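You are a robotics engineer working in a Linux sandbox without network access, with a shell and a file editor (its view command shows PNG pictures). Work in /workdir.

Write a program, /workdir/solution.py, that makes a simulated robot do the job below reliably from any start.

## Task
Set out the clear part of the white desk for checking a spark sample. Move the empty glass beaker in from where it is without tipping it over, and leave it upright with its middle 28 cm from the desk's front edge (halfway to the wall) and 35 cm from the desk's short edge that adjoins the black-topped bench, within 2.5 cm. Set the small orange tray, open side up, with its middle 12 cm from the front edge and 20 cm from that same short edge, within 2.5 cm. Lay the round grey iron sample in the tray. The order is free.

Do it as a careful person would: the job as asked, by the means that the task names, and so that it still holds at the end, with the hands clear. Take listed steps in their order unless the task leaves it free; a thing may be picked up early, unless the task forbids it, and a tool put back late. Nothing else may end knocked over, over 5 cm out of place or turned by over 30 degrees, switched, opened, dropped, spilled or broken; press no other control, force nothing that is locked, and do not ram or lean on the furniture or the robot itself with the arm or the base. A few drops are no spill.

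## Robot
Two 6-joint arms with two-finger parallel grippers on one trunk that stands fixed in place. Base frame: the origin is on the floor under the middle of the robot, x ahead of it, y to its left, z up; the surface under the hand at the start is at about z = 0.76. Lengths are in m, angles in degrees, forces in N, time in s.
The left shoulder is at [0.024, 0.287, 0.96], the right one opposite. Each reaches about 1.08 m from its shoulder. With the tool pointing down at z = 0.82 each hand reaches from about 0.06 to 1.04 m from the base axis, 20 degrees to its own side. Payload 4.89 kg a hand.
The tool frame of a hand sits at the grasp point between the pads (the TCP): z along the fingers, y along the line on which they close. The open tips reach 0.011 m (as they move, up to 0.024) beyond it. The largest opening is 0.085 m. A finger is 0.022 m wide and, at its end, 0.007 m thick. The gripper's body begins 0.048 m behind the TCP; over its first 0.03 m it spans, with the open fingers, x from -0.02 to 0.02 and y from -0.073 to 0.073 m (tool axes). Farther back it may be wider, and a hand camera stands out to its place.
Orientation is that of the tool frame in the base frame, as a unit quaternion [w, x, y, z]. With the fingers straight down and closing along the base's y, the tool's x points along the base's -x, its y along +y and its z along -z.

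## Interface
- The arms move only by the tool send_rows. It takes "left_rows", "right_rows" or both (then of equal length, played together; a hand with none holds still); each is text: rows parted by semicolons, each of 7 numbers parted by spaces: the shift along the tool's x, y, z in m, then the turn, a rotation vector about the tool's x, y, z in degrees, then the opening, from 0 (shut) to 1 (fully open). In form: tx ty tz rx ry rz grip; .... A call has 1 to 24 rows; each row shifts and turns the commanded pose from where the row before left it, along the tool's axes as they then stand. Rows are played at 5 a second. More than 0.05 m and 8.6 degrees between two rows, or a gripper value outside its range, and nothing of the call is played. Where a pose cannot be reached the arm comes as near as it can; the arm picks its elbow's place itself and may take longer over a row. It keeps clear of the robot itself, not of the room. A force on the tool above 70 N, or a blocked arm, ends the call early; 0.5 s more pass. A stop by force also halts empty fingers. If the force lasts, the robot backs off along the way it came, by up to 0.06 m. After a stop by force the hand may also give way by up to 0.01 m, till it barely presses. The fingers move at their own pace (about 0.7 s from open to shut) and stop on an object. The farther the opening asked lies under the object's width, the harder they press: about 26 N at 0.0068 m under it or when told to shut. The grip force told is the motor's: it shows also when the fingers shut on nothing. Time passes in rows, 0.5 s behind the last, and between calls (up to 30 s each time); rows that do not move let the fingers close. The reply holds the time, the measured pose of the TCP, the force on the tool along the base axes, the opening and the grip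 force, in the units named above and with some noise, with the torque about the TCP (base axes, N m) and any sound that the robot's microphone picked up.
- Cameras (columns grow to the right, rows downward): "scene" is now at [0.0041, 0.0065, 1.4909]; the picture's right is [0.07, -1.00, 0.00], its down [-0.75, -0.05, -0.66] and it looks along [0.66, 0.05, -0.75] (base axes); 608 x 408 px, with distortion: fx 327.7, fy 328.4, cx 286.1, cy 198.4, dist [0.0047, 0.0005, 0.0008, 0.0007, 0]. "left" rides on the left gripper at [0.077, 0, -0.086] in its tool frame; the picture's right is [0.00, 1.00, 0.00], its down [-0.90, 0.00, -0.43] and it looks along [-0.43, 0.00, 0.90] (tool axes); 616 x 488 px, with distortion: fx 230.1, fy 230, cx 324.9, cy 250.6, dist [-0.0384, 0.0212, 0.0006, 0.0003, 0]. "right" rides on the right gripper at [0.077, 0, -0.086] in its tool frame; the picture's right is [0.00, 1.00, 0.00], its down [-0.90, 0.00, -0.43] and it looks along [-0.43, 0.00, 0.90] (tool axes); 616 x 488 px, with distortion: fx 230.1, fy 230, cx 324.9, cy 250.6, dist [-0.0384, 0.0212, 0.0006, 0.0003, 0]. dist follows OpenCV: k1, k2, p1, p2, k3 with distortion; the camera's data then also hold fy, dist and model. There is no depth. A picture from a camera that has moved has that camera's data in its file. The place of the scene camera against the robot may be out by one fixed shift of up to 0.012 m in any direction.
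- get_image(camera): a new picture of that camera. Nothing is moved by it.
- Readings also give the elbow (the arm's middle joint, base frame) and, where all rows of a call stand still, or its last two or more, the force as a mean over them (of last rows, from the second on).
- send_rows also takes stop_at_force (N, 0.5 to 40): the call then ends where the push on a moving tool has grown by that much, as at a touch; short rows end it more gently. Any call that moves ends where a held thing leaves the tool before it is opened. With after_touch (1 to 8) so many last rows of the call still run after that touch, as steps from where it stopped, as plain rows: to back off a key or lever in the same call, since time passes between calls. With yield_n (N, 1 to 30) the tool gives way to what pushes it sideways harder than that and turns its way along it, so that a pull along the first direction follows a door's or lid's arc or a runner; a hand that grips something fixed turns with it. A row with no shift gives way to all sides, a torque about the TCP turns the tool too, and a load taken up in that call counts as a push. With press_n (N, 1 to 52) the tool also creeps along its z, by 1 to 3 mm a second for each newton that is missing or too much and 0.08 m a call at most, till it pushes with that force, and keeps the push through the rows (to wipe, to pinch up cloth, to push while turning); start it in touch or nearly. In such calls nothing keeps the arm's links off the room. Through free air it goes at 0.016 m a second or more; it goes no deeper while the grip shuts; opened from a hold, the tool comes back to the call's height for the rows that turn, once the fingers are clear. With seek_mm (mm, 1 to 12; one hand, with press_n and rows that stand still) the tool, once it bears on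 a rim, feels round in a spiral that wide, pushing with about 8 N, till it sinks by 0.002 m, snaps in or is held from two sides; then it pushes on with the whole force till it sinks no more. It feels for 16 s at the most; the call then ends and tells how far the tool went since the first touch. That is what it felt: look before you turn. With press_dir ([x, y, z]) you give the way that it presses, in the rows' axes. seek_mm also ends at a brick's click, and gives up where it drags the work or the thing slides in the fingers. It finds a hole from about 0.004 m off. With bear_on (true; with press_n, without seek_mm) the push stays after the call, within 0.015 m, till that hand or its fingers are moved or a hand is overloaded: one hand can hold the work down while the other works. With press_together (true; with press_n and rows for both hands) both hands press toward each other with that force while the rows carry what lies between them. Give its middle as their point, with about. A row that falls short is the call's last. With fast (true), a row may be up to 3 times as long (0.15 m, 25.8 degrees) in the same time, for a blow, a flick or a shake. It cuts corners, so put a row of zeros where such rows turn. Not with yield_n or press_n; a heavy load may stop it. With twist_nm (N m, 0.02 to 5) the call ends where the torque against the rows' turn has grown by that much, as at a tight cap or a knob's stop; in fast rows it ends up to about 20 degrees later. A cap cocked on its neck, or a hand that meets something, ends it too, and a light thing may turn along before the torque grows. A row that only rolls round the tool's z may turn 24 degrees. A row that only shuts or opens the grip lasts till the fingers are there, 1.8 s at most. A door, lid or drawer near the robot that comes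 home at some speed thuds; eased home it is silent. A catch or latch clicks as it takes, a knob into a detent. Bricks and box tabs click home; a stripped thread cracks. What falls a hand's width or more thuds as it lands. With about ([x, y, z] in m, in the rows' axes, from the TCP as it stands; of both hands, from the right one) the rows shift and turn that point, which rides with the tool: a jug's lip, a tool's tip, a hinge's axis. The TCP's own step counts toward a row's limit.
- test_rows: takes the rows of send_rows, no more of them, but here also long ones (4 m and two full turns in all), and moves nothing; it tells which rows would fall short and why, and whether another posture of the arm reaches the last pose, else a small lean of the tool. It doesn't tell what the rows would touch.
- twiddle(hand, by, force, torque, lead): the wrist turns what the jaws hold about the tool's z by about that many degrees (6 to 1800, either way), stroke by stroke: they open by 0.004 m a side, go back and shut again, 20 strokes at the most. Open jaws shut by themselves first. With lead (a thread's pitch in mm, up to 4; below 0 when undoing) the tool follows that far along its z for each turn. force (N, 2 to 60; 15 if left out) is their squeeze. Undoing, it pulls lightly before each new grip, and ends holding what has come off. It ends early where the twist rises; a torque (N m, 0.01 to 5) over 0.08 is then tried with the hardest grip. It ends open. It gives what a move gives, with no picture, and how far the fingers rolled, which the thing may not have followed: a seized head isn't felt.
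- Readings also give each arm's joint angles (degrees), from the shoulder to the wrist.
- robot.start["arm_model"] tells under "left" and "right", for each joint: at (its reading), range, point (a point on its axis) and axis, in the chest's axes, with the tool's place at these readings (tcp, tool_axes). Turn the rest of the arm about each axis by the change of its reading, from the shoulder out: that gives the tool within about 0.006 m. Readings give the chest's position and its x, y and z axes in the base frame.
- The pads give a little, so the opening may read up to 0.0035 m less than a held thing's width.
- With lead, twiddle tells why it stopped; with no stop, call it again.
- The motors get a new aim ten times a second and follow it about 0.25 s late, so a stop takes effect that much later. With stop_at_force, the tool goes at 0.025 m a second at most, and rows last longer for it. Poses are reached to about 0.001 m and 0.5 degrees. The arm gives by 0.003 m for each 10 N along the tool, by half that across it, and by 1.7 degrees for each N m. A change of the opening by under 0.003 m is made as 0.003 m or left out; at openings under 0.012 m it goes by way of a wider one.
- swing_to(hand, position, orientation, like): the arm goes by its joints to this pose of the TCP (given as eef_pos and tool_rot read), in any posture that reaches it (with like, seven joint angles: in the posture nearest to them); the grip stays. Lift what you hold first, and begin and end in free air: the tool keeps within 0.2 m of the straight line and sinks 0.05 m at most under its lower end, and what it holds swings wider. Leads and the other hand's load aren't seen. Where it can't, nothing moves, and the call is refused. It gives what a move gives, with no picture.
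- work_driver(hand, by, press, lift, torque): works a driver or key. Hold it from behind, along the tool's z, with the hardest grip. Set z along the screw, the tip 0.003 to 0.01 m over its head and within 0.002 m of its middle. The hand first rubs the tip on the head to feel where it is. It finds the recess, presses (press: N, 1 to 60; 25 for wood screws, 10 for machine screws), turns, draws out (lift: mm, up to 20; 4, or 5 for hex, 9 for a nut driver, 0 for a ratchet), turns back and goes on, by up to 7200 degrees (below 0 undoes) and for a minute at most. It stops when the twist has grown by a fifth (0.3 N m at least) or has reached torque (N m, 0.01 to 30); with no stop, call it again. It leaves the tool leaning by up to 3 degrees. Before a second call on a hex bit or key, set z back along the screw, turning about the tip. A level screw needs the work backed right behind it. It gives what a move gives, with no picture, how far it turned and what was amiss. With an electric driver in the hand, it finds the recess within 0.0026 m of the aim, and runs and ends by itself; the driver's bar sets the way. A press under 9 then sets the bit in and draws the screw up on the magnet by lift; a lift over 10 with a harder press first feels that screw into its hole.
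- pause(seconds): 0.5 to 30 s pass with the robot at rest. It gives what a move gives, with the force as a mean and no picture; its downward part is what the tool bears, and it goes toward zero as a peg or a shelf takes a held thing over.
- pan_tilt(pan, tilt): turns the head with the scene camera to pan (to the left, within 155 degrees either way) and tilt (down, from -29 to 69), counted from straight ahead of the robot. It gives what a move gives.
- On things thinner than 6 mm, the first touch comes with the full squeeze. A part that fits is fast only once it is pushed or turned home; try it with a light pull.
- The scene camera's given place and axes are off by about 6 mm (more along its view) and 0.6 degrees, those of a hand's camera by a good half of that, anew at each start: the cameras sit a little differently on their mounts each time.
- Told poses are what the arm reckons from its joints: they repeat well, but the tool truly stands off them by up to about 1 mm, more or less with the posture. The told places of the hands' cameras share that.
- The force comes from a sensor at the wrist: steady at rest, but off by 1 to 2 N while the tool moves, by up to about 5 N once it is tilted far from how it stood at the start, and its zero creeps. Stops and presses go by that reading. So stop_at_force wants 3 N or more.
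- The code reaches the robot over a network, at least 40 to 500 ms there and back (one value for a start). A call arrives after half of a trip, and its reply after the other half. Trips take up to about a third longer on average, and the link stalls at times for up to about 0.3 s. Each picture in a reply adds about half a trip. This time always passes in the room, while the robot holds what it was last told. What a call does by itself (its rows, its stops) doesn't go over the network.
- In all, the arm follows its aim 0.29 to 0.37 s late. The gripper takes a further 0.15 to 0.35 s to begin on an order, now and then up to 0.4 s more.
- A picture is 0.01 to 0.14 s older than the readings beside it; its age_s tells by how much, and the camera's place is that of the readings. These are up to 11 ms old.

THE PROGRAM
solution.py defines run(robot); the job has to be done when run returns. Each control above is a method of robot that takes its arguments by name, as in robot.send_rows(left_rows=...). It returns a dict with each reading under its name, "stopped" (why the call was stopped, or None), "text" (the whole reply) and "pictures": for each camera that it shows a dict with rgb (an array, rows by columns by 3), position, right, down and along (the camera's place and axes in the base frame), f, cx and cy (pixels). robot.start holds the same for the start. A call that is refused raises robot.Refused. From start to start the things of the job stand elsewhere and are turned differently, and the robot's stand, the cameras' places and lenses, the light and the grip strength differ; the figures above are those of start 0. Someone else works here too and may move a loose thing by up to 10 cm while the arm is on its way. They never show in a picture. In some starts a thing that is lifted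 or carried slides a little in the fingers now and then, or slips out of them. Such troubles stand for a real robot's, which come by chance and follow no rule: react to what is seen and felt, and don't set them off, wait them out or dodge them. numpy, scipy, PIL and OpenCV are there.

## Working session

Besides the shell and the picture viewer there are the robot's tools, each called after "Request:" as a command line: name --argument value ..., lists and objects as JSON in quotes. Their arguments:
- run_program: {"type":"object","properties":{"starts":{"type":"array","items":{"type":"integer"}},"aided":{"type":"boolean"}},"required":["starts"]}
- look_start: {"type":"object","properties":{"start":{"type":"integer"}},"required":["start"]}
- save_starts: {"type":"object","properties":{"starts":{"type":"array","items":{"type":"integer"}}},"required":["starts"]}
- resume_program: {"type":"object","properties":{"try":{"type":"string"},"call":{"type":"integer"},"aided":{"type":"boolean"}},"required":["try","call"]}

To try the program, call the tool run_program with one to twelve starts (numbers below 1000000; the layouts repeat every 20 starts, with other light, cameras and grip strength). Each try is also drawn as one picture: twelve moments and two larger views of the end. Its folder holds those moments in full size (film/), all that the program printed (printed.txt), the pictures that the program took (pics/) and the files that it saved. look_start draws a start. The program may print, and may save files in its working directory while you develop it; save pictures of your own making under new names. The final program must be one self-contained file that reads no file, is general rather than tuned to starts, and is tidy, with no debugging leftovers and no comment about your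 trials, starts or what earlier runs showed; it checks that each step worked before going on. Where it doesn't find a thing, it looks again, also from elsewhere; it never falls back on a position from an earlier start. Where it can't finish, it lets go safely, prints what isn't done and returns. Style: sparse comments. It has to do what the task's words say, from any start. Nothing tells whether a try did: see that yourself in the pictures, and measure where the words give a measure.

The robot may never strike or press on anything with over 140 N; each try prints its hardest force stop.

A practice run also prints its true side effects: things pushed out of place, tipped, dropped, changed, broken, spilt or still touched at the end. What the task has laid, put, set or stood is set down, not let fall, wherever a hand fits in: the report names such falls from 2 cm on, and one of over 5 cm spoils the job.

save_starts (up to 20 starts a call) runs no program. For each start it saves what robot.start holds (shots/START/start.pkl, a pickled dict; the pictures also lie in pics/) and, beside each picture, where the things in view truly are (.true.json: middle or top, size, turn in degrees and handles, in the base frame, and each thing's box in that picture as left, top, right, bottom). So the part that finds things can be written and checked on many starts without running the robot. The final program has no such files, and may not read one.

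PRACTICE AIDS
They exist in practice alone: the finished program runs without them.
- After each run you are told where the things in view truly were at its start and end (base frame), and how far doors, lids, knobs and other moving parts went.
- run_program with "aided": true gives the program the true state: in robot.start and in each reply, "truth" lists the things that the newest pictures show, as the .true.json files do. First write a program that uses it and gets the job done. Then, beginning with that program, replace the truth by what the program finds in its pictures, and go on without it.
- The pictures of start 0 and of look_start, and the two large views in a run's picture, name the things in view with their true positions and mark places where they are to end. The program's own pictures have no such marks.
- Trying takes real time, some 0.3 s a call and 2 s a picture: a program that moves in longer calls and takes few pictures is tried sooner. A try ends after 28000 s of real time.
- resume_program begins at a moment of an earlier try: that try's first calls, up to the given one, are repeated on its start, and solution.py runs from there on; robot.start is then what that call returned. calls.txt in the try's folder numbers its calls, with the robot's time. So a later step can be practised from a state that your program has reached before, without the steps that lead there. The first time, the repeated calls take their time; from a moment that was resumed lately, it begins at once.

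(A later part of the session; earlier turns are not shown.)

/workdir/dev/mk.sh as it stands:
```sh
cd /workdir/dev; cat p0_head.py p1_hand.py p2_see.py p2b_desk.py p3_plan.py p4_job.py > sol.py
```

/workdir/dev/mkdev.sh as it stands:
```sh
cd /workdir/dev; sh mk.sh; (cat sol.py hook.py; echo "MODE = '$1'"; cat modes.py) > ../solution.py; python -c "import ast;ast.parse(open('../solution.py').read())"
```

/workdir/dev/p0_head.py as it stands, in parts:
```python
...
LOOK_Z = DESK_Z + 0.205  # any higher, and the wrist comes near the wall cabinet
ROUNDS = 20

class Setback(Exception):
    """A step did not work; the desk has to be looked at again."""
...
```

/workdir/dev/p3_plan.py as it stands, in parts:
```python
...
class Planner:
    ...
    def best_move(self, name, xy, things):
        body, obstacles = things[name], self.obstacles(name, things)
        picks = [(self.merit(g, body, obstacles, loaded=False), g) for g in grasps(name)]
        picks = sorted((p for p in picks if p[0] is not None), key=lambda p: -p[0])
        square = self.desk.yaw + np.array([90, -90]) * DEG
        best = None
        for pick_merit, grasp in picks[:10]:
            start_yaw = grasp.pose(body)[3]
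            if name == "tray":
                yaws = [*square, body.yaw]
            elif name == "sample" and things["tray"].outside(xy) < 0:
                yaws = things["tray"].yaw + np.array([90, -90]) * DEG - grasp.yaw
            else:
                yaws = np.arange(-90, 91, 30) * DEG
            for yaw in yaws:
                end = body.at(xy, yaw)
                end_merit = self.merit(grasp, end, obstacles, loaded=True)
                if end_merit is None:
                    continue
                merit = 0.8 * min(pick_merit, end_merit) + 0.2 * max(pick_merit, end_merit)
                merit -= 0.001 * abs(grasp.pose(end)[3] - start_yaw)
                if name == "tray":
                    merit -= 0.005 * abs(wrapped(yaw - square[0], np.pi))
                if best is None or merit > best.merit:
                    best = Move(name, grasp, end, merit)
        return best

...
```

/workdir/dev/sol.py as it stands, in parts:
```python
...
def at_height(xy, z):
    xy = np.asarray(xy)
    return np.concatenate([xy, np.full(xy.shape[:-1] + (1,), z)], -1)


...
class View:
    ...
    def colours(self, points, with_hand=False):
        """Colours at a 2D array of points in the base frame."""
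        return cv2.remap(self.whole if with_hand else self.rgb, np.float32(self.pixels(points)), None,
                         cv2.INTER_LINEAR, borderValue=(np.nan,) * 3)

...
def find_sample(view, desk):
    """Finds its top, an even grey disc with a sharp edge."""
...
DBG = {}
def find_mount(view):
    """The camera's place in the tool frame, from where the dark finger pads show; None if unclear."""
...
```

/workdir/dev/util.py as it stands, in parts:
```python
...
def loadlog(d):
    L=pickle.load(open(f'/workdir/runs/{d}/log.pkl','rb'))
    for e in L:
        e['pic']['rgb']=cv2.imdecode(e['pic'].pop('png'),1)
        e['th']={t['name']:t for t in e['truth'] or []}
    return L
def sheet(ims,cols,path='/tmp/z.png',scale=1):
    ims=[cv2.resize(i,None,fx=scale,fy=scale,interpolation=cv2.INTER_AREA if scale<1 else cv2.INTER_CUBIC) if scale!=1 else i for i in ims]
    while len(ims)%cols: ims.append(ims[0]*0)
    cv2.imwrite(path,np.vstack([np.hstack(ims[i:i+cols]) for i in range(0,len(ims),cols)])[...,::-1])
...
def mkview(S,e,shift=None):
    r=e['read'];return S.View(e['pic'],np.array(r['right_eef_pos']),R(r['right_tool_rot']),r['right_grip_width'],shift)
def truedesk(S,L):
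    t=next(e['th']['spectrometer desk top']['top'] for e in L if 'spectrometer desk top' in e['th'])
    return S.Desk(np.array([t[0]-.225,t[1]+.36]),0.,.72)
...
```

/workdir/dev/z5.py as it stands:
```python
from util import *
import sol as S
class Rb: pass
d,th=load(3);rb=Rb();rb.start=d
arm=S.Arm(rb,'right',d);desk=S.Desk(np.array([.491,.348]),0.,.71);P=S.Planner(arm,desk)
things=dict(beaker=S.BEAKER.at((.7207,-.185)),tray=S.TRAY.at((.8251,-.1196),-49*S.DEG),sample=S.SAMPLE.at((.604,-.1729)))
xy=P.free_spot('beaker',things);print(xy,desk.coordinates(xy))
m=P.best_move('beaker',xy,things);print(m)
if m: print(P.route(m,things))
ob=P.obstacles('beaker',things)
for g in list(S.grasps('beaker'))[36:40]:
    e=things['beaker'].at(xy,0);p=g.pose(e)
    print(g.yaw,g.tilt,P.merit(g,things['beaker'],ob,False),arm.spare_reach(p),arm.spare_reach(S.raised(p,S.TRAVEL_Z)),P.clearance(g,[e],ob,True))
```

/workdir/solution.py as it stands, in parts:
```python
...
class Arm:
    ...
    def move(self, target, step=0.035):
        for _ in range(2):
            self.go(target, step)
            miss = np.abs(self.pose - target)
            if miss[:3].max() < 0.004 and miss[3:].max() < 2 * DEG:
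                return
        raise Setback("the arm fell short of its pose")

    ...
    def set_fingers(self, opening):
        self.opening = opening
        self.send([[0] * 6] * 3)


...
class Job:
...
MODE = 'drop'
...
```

```bash
cd /workdir/runs; grep -v "seen" 015_start9/trace.txt | grep -B4 -A5 "left the tool; the commanded pose is now the measured one$" | grep -v "Trying" | cut -c1-165 | grep "picture\|left the\|--"; grep MOVE 015_start9/trace.txt | cut -c1-110; grep DESK 015_start9/trace.txt
```

```text
  #73 picture beaker [0.712, -0.002, 0.807] -155.0 0 tray [0.706, -0.164, 0.772] -90.0 0 sample [0.511, -0.103, 0.769] 11.0 0
  #76 t=147.5 r 10  [0.6664, -0.1909, 0.8025] w 0.0632 0.0 [-0.1, -0.1, -0.5] stopped in row 5 (right hand): the held thing left the tool; the commanded pose is now 
  #80 picture beaker [0.712, -0.002, 0.807] -155.0 0 tray [0.684, -0.178, 0.772] -91.0 0 sample [0.511, -0.103, 0.769] 11.0 0
--
  #111 picture beaker [0.712, -0.002, 0.807] -155.0 0 tray [0.557, 0.148, 0.772] -90.0 0 sample [0.511, -0.103, 0.769] 11.0 0
  #113 t=226.4 r 4  [0.5107, -0.103, 0.8268] w 0.03 0.0 [-0.1, -0.7, 0.5] stopped in row 4 (right hand): the held thing left the tool; the commanded pose is now the 
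--
  #146 picture beaker [0.712, -0.002, 0.807] -155.0 0 tray [0.557, 0.148, 0.772] -90.0 0 sample [0.535, 0.024, 0.769] 9.0 0
  #148 t=290.9 r 4  [0.534, 0.0235, 0.8278] w 0.0304 0.0 [0.8, -0.6, -0.1] stopped in row 4 (right hand): the held thing left the tool; the commanded pose is now the
--
  #162 picture beaker [0.712, -0.002, 0.807] -155.0 0 tray [0.557, 0.148, 0.772] -90.0 0 sample [0.535, 0.023, 0.769] 10.0 0
  #164 t=321.1 r 4  [0.5349, 0.024, 0.8283] w 0.0304 0.1 [0.5, -0.3, 0.2] stopped in row 4 (right hand): the held thing left the tool; the commanded pose is now the 
--
  #178 picture beaker [0.712, -0.002, 0.807] -155.0 0 tray [0.557, 0.148, 0.772] -90.0 0 sample [0.534, 0.023, 0.769] 11.0 0
  #181 t=353.2 r 14  [0.5436, 0.0781, 0.828] w 0.0304 0.2 [1.3, -0.8, -0.1] stopped in row 7 (right hand): the held thing left the tool; the commanded pose is now th
MOVE beaker from [ 0.571 -0.27 ] to [ 0.717 -0.002] yaw 0->0 tilt 0 w 0.071 merit 0.0225 cpu 3.4
MOVE beaker from [ 0.604 -0.192] to [ 0.717 -0.002] yaw 0->0 tilt 0 w 0.071 merit 0.0225 cpu 3.2
MOVE tray from [ 0.839 -0.175] to [0.557 0.148] yaw 89->90 tilt 0 w 0.075 merit 0.0185 cpu 1.4
MOVE tray from [ 0.778 -0.116] to [0.557 0.148] yaw 90->90 tilt 0 w 0.075 merit 0.0209 cpu 1.4
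MOVE tray from [ 0.705 -0.165] to [0.557 0.148] yaw 90->90 tilt 0 w 0.075 merit 0.0209 cpu 1.1
MOVE tray from [ 0.683 -0.179] to [0.557 0.148] yaw 89->90 tilt 0 w 0.075 merit 0.0209 cpu 1.1
MOVE sample from [ 0.509 -0.104] to [0.556 0.148] yaw 0->0 tilt 0 w 0.042 merit 0.0076 cpu 0.8
MOVE sample from [ 0.51  -0.104] to [0.556 0.147] yaw 0->0 tilt 0 w 0.042 merit 0.0076 cpu 0.8
MOVE sample from [0.533 0.023] to [0.556 0.147] yaw 45->0 tilt 0 w 0.042 merit 0.0067 cpu 1.0
MOVE sample from [0.533 0.023] to [0.556 0.147] yaw 45->0 tilt 0 w 0.042 merit 0.0067 cpu 1.1
MOVE sample from [0.533 0.022] to [0.556 0.147] yaw 45->0 tilt 0 w 0.042 merit 0.0067 cpu 1.1
MOVE sample from [0.546 0.034] to [0.556 0.147] yaw 60->0 tilt 0 w 0.042 merit 0.0061 cpu 1.2
DESK [0.438  0.3486] -0.15 0.706 mount [-1.   1.1 -1.9]
```

```bash
cd /workdir/dev; python - <<'E'
s=open('p3_plan.py').read()
s=s.replace('''        for pick_merit, grasp in picks[:10]:
''','''        for rank, (pick_merit, grasp) in enumerate(picks):
            if best and rank >= 10:
                break
''')
open('p3_plan.py','w').write(s)
s=open('p0_head.py').read()
s=s.replace("ROUNDS = 20","ROUNDS = 30")
open('p0_head.py','w').write(s)
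E
cat >> modes.py <<'E'
if 'rim' in MODE:
    _sd2 = Job.set_down; _did = []
    def _s2(self):
        if self.held.name == 'sample' and not _did:
            _did.append(1)
            rng = np.random.default_rng(int(self.robot.start['right_eef_pos'][0] * 1e4 + self.desk.corner[1] * 1e6))
            d = rng.uniform(-.009, .009); side = rng.integers(2)
            off = np.array([.036 + d, rng.uniform(-.03, .03)]) if side else np.array([rng.uniform(-.012, .012), -.056 - d])
            print('NOTE rim drop', side, round(d * 1e3, 1), off.round(3))
            self.arm.move(self.arm.pose + (*off, 0, 0, 0), step=.011)
            self.arm.set_fingers(.075); self.trail = []
            raise Setback('forced drop on the rim')
        _sd2(self)
    Job.set_down = _s2
E
sh mkdev.sh 'rim'; python z5.py | head -3 | cut -c1-200; sed -i 's/^MODE = .*/&\nROUNDS = 9/' ../solution.py; grep -n -A1 "^MODE" ../solution.py
```

```text
[0.791 0.168] [0.3  0.18]
Move(name='beaker', grasp=Grasp(offset=array([0., 0.]), height=np.float64(0.0688970690469622), yaw=np.float64(0.0), tilt=np.float64(0.20943951023931956), width=0.071, opening=0.085, cost=0.0), end=Bod
(0.025, [Body(height=0.095, half=(0.0, 0.0), radius=0.0355, wall=0.0, xy=array([ 0.671, -0.072]), yaw=0.1649839005328333), Body(height=0.095, half=(0.0, 0.0), radius=0.0355, wall=0.0, xy=array([0.791,
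1023:MODE = 'rim'
1024-ROUNDS = 9
```

Request:
run_program --starts '[2,5,8,13,19,15]' --aided true

```text
start 2: the program ran to its end; ended at 132 s after 67 calls; force stops 0; side effects: none; picture: runs/016_start2/film.png
truly, at the start (base frame, m): lab beaker middle [0.604, -0.313, 0.807], turned -10.0 degrees; spectrometer desk top top [0.77, -0.06, 0.76], turned -90.0 degrees; small sample tray middle [0.862, -0.276, 0.772], turned -90.0 degrees; spark sample middle [0.696, -0.188, 0.769], turned 141.0 degrees; keyboard middle [0.71, -0.64, 0.773], turned -87.0 degrees
truly, at the end (base frame, m): lab beaker middle [0.818, -0.053, 0.807], turned -10.0 degrees; spectrometer desk top top [0.77, -0.06, 0.76], turned -90.0 degrees; small sample tray middle [0.661, 0.099, 0.772], turned -90.0 degrees; spark sample middle [0.668, 0.083, 0.773], turned -141.0 degrees; bench cloth middle [0.563, 0.518, 0.901], its own corners [[0.45, 0.607, 0.901], [0.472, 0.411, 0.901], [0.669, 0.432, 0.901], [0.647, 0.628, 0.901]], 100% lying open
truly, parts that move: metallurgical microscope power switch turns from 0 (shut) to 24 (open) degrees: -0 at the start, -0 to -0 on the way, -0 at the end; focus knob turns from 0 (shut) to 270 (open) degrees: 0 at the start, 0 to 0 on the way, 0 at the end; metallurgical microscope photo button slides from 0 (shut) to 4 (open) mm: -0 at the start, -0 to -0 on the way, -0 at the end
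NOTE rim drop 0 -4.9 [ 0.004 -0.051]
Trying again: forced drop on the rim.
Done: beaker and tray stand at their places and the sample lies in the tray.

start 5: the program ran to its end; ended at 171 s after 84 calls; force stops 0; side effects: none; picture: runs/016_start5/film.png
truly, at the start (base frame, m): lab beaker middle [0.693, -0.257, 0.807], turned 97.0 degrees; spectrometer desk top top [0.72, -0.01, 0.76], turned -90.0 degrees; small sample tray middle [0.881, -0.009, 0.772], turned -90.0 degrees; spark sample middle [0.649, -0.153, 0.769], turned 100.0 degrees; bench cloth middle [0.513, 0.568, 0.901], its own corners [[0.4, 0.657, 0.901], [0.422, 0.461, 0.901], [0.619, 0.482, 0.901], [0.597, 0.678, 0.901]], 100% lying open
truly, at the end (base frame, m): lab beaker middle [0.772, 0.0, 0.807], turned 97.0 degrees; spectrometer desk top top [0.72, -0.01, 0.76], turned -90.0 degrees; small sample tray middle [0.613, 0.152, 0.772], turned -89.0 degrees; spark sample middle [0.619, 0.163, 0.773], turned 105.0 degrees; bench cloth middle [0.513, 0.568, 0.901], its own corners [[0.4, 0.657, 0.901], [0.422, 0.461, 0.901], [0.619, 0.482, 0.901], [0.597, 0.678, 0.901]], 100% lying open
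Trying again: the sample is not where it was.
NOTE rim drop 1 -2.3 [ 0.034 -0.008]
Trying again: forced drop on the rim.
Done: beaker and tray stand at their places and the sample lies in the tray.

start 8: the program ran to its end; ended at 169 s after 71 calls; force stops 0; side effects: none; picture: runs/016_start8/film.png
truly, at the start (base frame, m): lab beaker middle [0.56, -0.27, 0.807], turned 51.0 degrees; spectrometer desk top top [0.72, -0.01, 0.76], turned -90.0 degrees; small sample tray middle [0.908, -0.135, 0.772], turned -90.0 degrees; spark sample middle [0.585, -0.101, 0.769], turned -96.0 degrees
truly, at the end (base frame, m): lab beaker middle [0.77, -0.002, 0.807], turned 51.0 degrees; spectrometer desk top top [0.72, -0.01, 0.76], turned -90.0 degrees; small sample tray middle [0.611, 0.151, 0.772], turned -90.0 degrees; spark sample middle [0.604, 0.153, 0.773], turned 102.0 degrees; bench cloth middle [0.513, 0.568, 0.901], its own corners [[0.4, 0.657, 0.901], [0.421, 0.461, 0.901], [0.619, 0.482, 0.901], [0.597, 0.678, 0.901]], 100% lying open
NOTE rim drop 0 -5.5 [-0.006 -0.05 ]
Trying again: forced drop on the rim.
Done: beaker and tray stand at their places and the sample lies in the tray.

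start 13: the program ran to its end; ended at 158 s after 70 calls; force stops 0; side effects: none; picture: runs/016_start13/film.png
truly, at the start (base frame, m): lab beaker middle [0.501, -0.233, 0.807], turned -135.0 degrees; spectrometer desk top top [0.67, -0.06, 0.76], turned -90.0 degrees; small sample tray middle [0.755, -0.189, 0.772], turned -90.0 degrees; spark sample middle [0.659, -0.256, 0.769], turned 28.0 degrees; keyboard middle [0.61, -0.64, 0.773], turned -87.0 degrees; bench cloth middle [0.463, 0.518, 0.901], its own corners [[0.35, 0.607, 0.901], [0.372, 0.411, 0.901], [0.569, 0.432, 0.901], [0.547, 0.628, 0.901]], 100% lying open
truly, at the end (base frame, m): lab beaker middle [0.719, -0.048, 0.807], turned -135.0 degrees; spectrometer desk top top [0.67, -0.06, 0.76], turned -90.0 degrees; small sample tray middle [0.558, 0.092, 0.772], turned -91.0 degrees; spark sample middle [0.554, 0.1, 0.773], turned -33.0 degrees; bench cloth middle [0.463, 0.518, 0.901], its own corners [[0.35, 0.607, 0.901], [0.372, 0.411, 0.901], [0.569, 0.432, 0.901], [0.547, 0.628, 0.901]], 100% lying open; focus knob middle [0.51, 0.66, 0.948], turned to 0.0 degrees (shut 0.0, open 270.0); metallurgical microscope power switch middle [0.435, 0.7, 0.941], turned to -0.0 degrees (shut 0.0, open 24.0); metallurgical microscope photo button middle [0.435, 0.748, 0.946], slid to -0.0 (shut 0.0, open 0.004)
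truly, parts that move: focus knob turns from 0 (shut) to 270 (open) degrees: 0 at the start, 0 to 0 on the way, 0 at the end; metallurgical microscope power switch turns from 0 (shut) to 24 (open) degrees: -0 at the start, -0 to -0 on the way, -0 at the end; objective turret turns from 0 (shut) to 120 (open) degrees: 0 at the start, 0 to 0 on the way, 0 at the end; dishes drawer slides from 0 (shut) to 440 (open) mm: 0 at the start, 0 to 0 on the way, 0 at the end; metallurgical microscope photo button slides from 0 (shut) to 4 (open) mm: -0 at the start, -0 to -0 on the way, -0 at the end
Trying again: the tray is not seen under the hand.
NOTE rim drop 0 -0.7 [ 0.005 -0.055]
Trying again: forced drop on the rim.
Done: beaker and tray stand at their places and the sample lies in the tray.

start 19: the program ran to its end; ended at 244 s after 116 calls; force stops 0; side effects: none; picture: runs/016_start19/film.png
truly, at the start (base frame, m): lab beaker middle [0.624, -0.219, 0.807], turned 33.0 degrees; spectrometer desk top top [0.72, -0.01, 0.76], turned -90.0 degrees; small sample tray middle [0.787, -0.213, 0.772], turned -90.0 degrees; spark sample middle [0.6, -0.108, 0.769], turned -24.0 degrees; keyboard middle [0.66, -0.59, 0.773], turned -87.0 degrees; bench cloth middle [0.513, 0.568, 0.901], its own corners [[0.4, 0.657, 0.901], [0.422, 0.461, 0.901], [0.619, 0.482, 0.901], [0.597, 0.678, 0.901]], 100% lying open; flat monitor middle [0.91, -0.65, 0.92], turned -93.0 degrees
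truly, at the end (base frame, m): lab beaker middle [0.775, -0.002, 0.807], turned 33.0 degrees; spectrometer desk top top [0.72, -0.01, 0.76], turned -90.0 degrees; small sample tray middle [0.598, 0.15, 0.772], turned -85.0 degrees; spark sample middle [0.599, 0.15, 0.773], turned -59.0 degrees; bench cloth middle [0.513, 0.568, 0.901], its own corners [[0.4, 0.657, 0.901], [0.422, 0.461, 0.901], [0.619, 0.482, 0.901], [0.597, 0.678, 0.901]], 100% lying open; metallurgical microscope power switch middle [0.485, 0.75, 0.941], turned to -0.0 degrees (shut 0.0, open 24.0); metallurgical microscope photo button middle [0.485, 0.798, 0.946], slid to -0.0 (shut 0.0, open 0.004)
truly, parts that move: metallurgical microscope power switch turns from 0 (shut) to 24 (open) degrees: -0 at the start, -0 to -0 on the way, -0 at the end; metallurgical microscope photo button slides from 0 (shut) to 4 (open) mm: -0 at the start, -0 to -0 on the way, -0 at the end
Trying again: the sample is not where it was.
NOTE rim drop 1 5.5 [0.042 0.004]
Trying again: forced drop on the rim.
Trying again: the sample is not seen under the hand.
Trying again: the sample is not seen under the hand.
Done: beaker and tray stand at their places and the sample lies in the tray.

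start 15: the program ran to its end; ended at 273 s after 151 calls; force stops 0; side effects: none; picture: runs/016_start15/film.png
truly, at the start (base frame, m): lab beaker middle [0.525, -0.228, 0.807], turned -95.0 degrees; spectrometer desk top top [0.67, -0.01, 0.76], turned -90.0 degrees; small sample tray middle [0.63, -0.219, 0.772], turned -90.0 degrees; spark sample middle [0.598, -0.038, 0.769], turned 72.0 degrees; flat monitor middle [0.86, -0.65, 0.92], turned -93.0 degrees; keyboard middle [0.61, -0.59, 0.773], turned -87.0 degrees
truly, at the end (base frame, m): lab beaker middle [0.717, 0.0, 0.807], turned -96.0 degrees; spectrometer desk top top [0.67, -0.01, 0.76], turned -90.0 degrees; small sample tray middle [0.54, 0.148, 0.772], turned -92.0 degrees; spark sample middle [0.607, 0.148, 0.769], turned 60.0 degrees; bench cloth middle [0.463, 0.568, 0.901], its own corners [[0.35, 0.657, 0.901], [0.372, 0.461, 0.901], [0.569, 0.482, 0.901], [0.547, 0.678, 0.901]], 100% lying open; focus knob middle [0.51, 0.71, 0.948], turned to 0.0 degrees (shut 0.0, open 270.0); metallurgical microscope power switch middle [0.435, 0.75, 0.941], turned to -0.0 degrees (shut 0.0, open 24.0); metallurgical microscope photo button middle [0.435, 0.798, 0.946], slid to -0.0 (shut 0.0, open 0.004); keyboard middle [0.61, -0.59, 0.773], turned -87.0 degrees; microscope lamp knob middle [0.429, 0.86, 0.94], turned to 0.0 degrees (shut 0.0, open 120.0)
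truly, parts that move: focus knob turns from 0 (shut) to 270 (open) degrees: 0 at the start, 0 to 0 on the way, 0 at the end; metallurgical microscope power switch turns from 0 (shut) to 24 (open) degrees: -0 at the start, -0 to -0 on the way, -0 at the end; metallurgical microscope photo button slides from 0 (shut) to 4 (open) mm: -0 at the start, -0 to -0 on the way, -0 at the end; microscope lamp knob turns from 0 (shut) to 120 (open) degrees: 0 at the start, 0 to 0 on the way, 0 at the end
Trying again: the tray is not where it was.
NOTE rim drop 1 7.6 [0.044 0.001]
Trying again: forced drop on the rim.
Trying again: the sample is not seen under the hand.
Trying again: the sample is not seen under the hand.
Trying again: could not find the sample.
Trying again: could not find the sample.
Trying again: could not find the sample.
Not finished (could not find the sample): the tray is not at its place; the sample is not in the tray.
```

```bash
cd /workdir/dev; grep -A400 "NOTE rim" ../runs/016_start15/trace.txt | grep "picture\|seen\|MOVE" | sed 's/beaker \[[^]]*\] [-0-9.]* 0 //' | head -24 | cut -c1-130; grep -A400 "NOTE rim" ../runs/016_start19/trace.txt | grep "picture\|seen\|MOVE" | sed 's/beaker \[[^]]*\] [-0-9.]* 0 //' | head -24 | cut -c1-130
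```

```text
  #69 picture tray [0.54, 0.148, 0.772] -92.0 0 sample [0.607, 0.148, 0.769] 60.0 180
     seen beaker [ 0.7165 -0.0019] 0 tray [0.5396 0.1495] 88
  #71 picture tray [0.54, 0.148, 0.772] -92.0 0 sample [0.607, 0.148, 0.769] 60.0 180
     seen
  #73 picture tray [0.54, 0.148, 0.772] -92.0 0 sample [0.607, 0.148, 0.769] 60.0 180
     seen beaker [ 0.7171 -0.0011] 0
  #75 picture tray [0.54, 0.148, 0.772] -92.0 0 sample [0.607, 0.148, 0.769] 60.0 180
     seen tray [0.5396 0.1473] 87 sample [0.6067 0.1481] 0
MOVE sample from [0.607 0.148] to [0.739 0.168] yaw 0->0 tilt 12 w 0.042 merit 0.0119 cpu 1.1
  #77 picture tray [0.54, 0.148, 0.772] -92.0 0 sample [0.607, 0.148, 0.769] 60.0 180
     seen tray [0.5394 0.1475] 88
Trying again: the sample is not seen under the hand.
  #79 picture tray [0.54, 0.148, 0.772] -92.0 0 sample [0.607, 0.148, 0.769] 60.0 180
     seen
  #81 picture tray [0.54, 0.148, 0.772] -92.0 0 sample [0.607, 0.148, 0.769] 60.0 180
     seen beaker [ 0.7171 -0.001 ] 0
  #83 picture tray [0.54, 0.148, 0.772] -92.0 0 sample [0.607, 0.148, 0.769] 60.0 180
     seen tray [0.5394 0.1474] 88 sample [0.6066 0.1479] 0
MOVE sample from [0.607 0.148] to [0.739 0.168] yaw 0->0 tilt 24 w 0.042 merit 0.0090 cpu 1.1
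  #85 picture tray [0.54, 0.148, 0.772] -92.0 0 sample [0.607, 0.148, 0.769] 60.0 180
     seen tray [0.5397 0.1478] 87
Trying again: the sample is not seen under the hand.
  #87 picture tray [0.54, 0.148, 0.772] -92.0 0 sample [0.607, 0.148, 0.769] 60.0 180
     seen
  #72 picture tray [0.598, 0.15, 0.772] -85.0 0 sample [0.661, 0.16, 0.769] -48.0 180
     seen tray [0.6003 0.1511] -85
  #74 picture tray [0.598, 0.15, 0.772] -85.0 0 sample [0.661, 0.16, 0.769] -48.0 180
     seen
  #76 picture tray [0.598, 0.15, 0.772] -85.0 0 sample [0.661, 0.16, 0.769] -48.0 180
     seen beaker [7.78e-01 2.00e-04] 0
  #78 picture tray [0.598, 0.15, 0.772] -85.0 0 sample [0.661, 0.16, 0.769] -48.0 180
     seen tray [0.6003 0.1501] -85 sample [0.6618 0.1604] 0
MOVE sample from [0.662 0.16 ] to [0.6  0.15] yaw 0->5 tilt 0 w 0.042 merit 0.0044 cpu 0.7
  #80 picture tray [0.598, 0.15, 0.772] -85.0 0 sample [0.661, 0.16, 0.769] -48.0 180
     seen tray [0.5996 0.1501] -86
Trying again: the sample is not seen under the hand.
  #82 picture tray [0.598, 0.15, 0.772] -85.0 0 sample [0.661, 0.16, 0.769] -48.0 180
     seen
  #84 picture tray [0.598, 0.15, 0.772] -85.0 0 sample [0.661, 0.16, 0.769] -48.0 180
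     seen beaker [7.775e-01 2.000e-04] 0
  #86 picture tray [0.598, 0.15, 0.772] -85.0 0 sample [0.661, 0.16, 0.769] -48.0 180
     seen tray [0.6003 0.1493] -85 sample [0.6617 0.1595] 0
MOVE sample from [0.662 0.16 ] to [0.6   0.149] yaw 0->5 tilt 12 w 0.042 merit 0.0016 cpu 0.7
  #88 picture tray [0.598, 0.15, 0.772] -85.0 0 sample [0.661, 0.16, 0.769] -48.0 180
     seen tray [0.5995 0.1498] -86
Trying again: the sample is not seen under the hand.
  #90 picture tray [0.598, 0.15, 0.772] -85.0 0 sample [0.661, 0.16, 0.769] -48.0 180
     seen
```

```bash
cd /workdir/dev; cat > crop.py <<'E'
from util import *
import sol as S,sys
ims=[]
for a in sys.argv[1:]:
    d,ns=a.split(':');L=loadlog(d);desk=truedesk(S,L)
    m=next(m for m in (S.find_mount(mkview(S,e)) for e in L[:4]) if m is not None)
    for n in ns.split(','):
        e=next(e for e in L if e['n']==int(n));v=mkview(S,e,m);c=np.array(e['th']['spark sample']['centre'][:2])
        g=np.stack(np.meshgrid(np.arange(-.05,.05,.0004),np.arange(-.05,.05,.0004),indexing='ij'),-1)
        im=np.nan_to_num(v.colours(S.at_height(c+g,.778))*230).clip(0,255).astype(np.uint8)
        S.DBG.clear();b=S.find_sample(v,desk)
        cv2.putText(im,f'{d[-5:]} {n} {"ok" if b else "MISS"}',(5,14),0,.45,(0,0,255),1)
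        cv2.putText(im,str(np.round(S.DBG.get('sample',[0])[:3],3)),(5,240),0,.45,(0,0,255),1);ims.append(im)
sheet(ims,6)
E
python crop.py 016_start15:69,75,77,83,85 016_start19:72,78,80,88 016_start2:67 009_start21:56 009_start38:55
```

```text
(no output)
```

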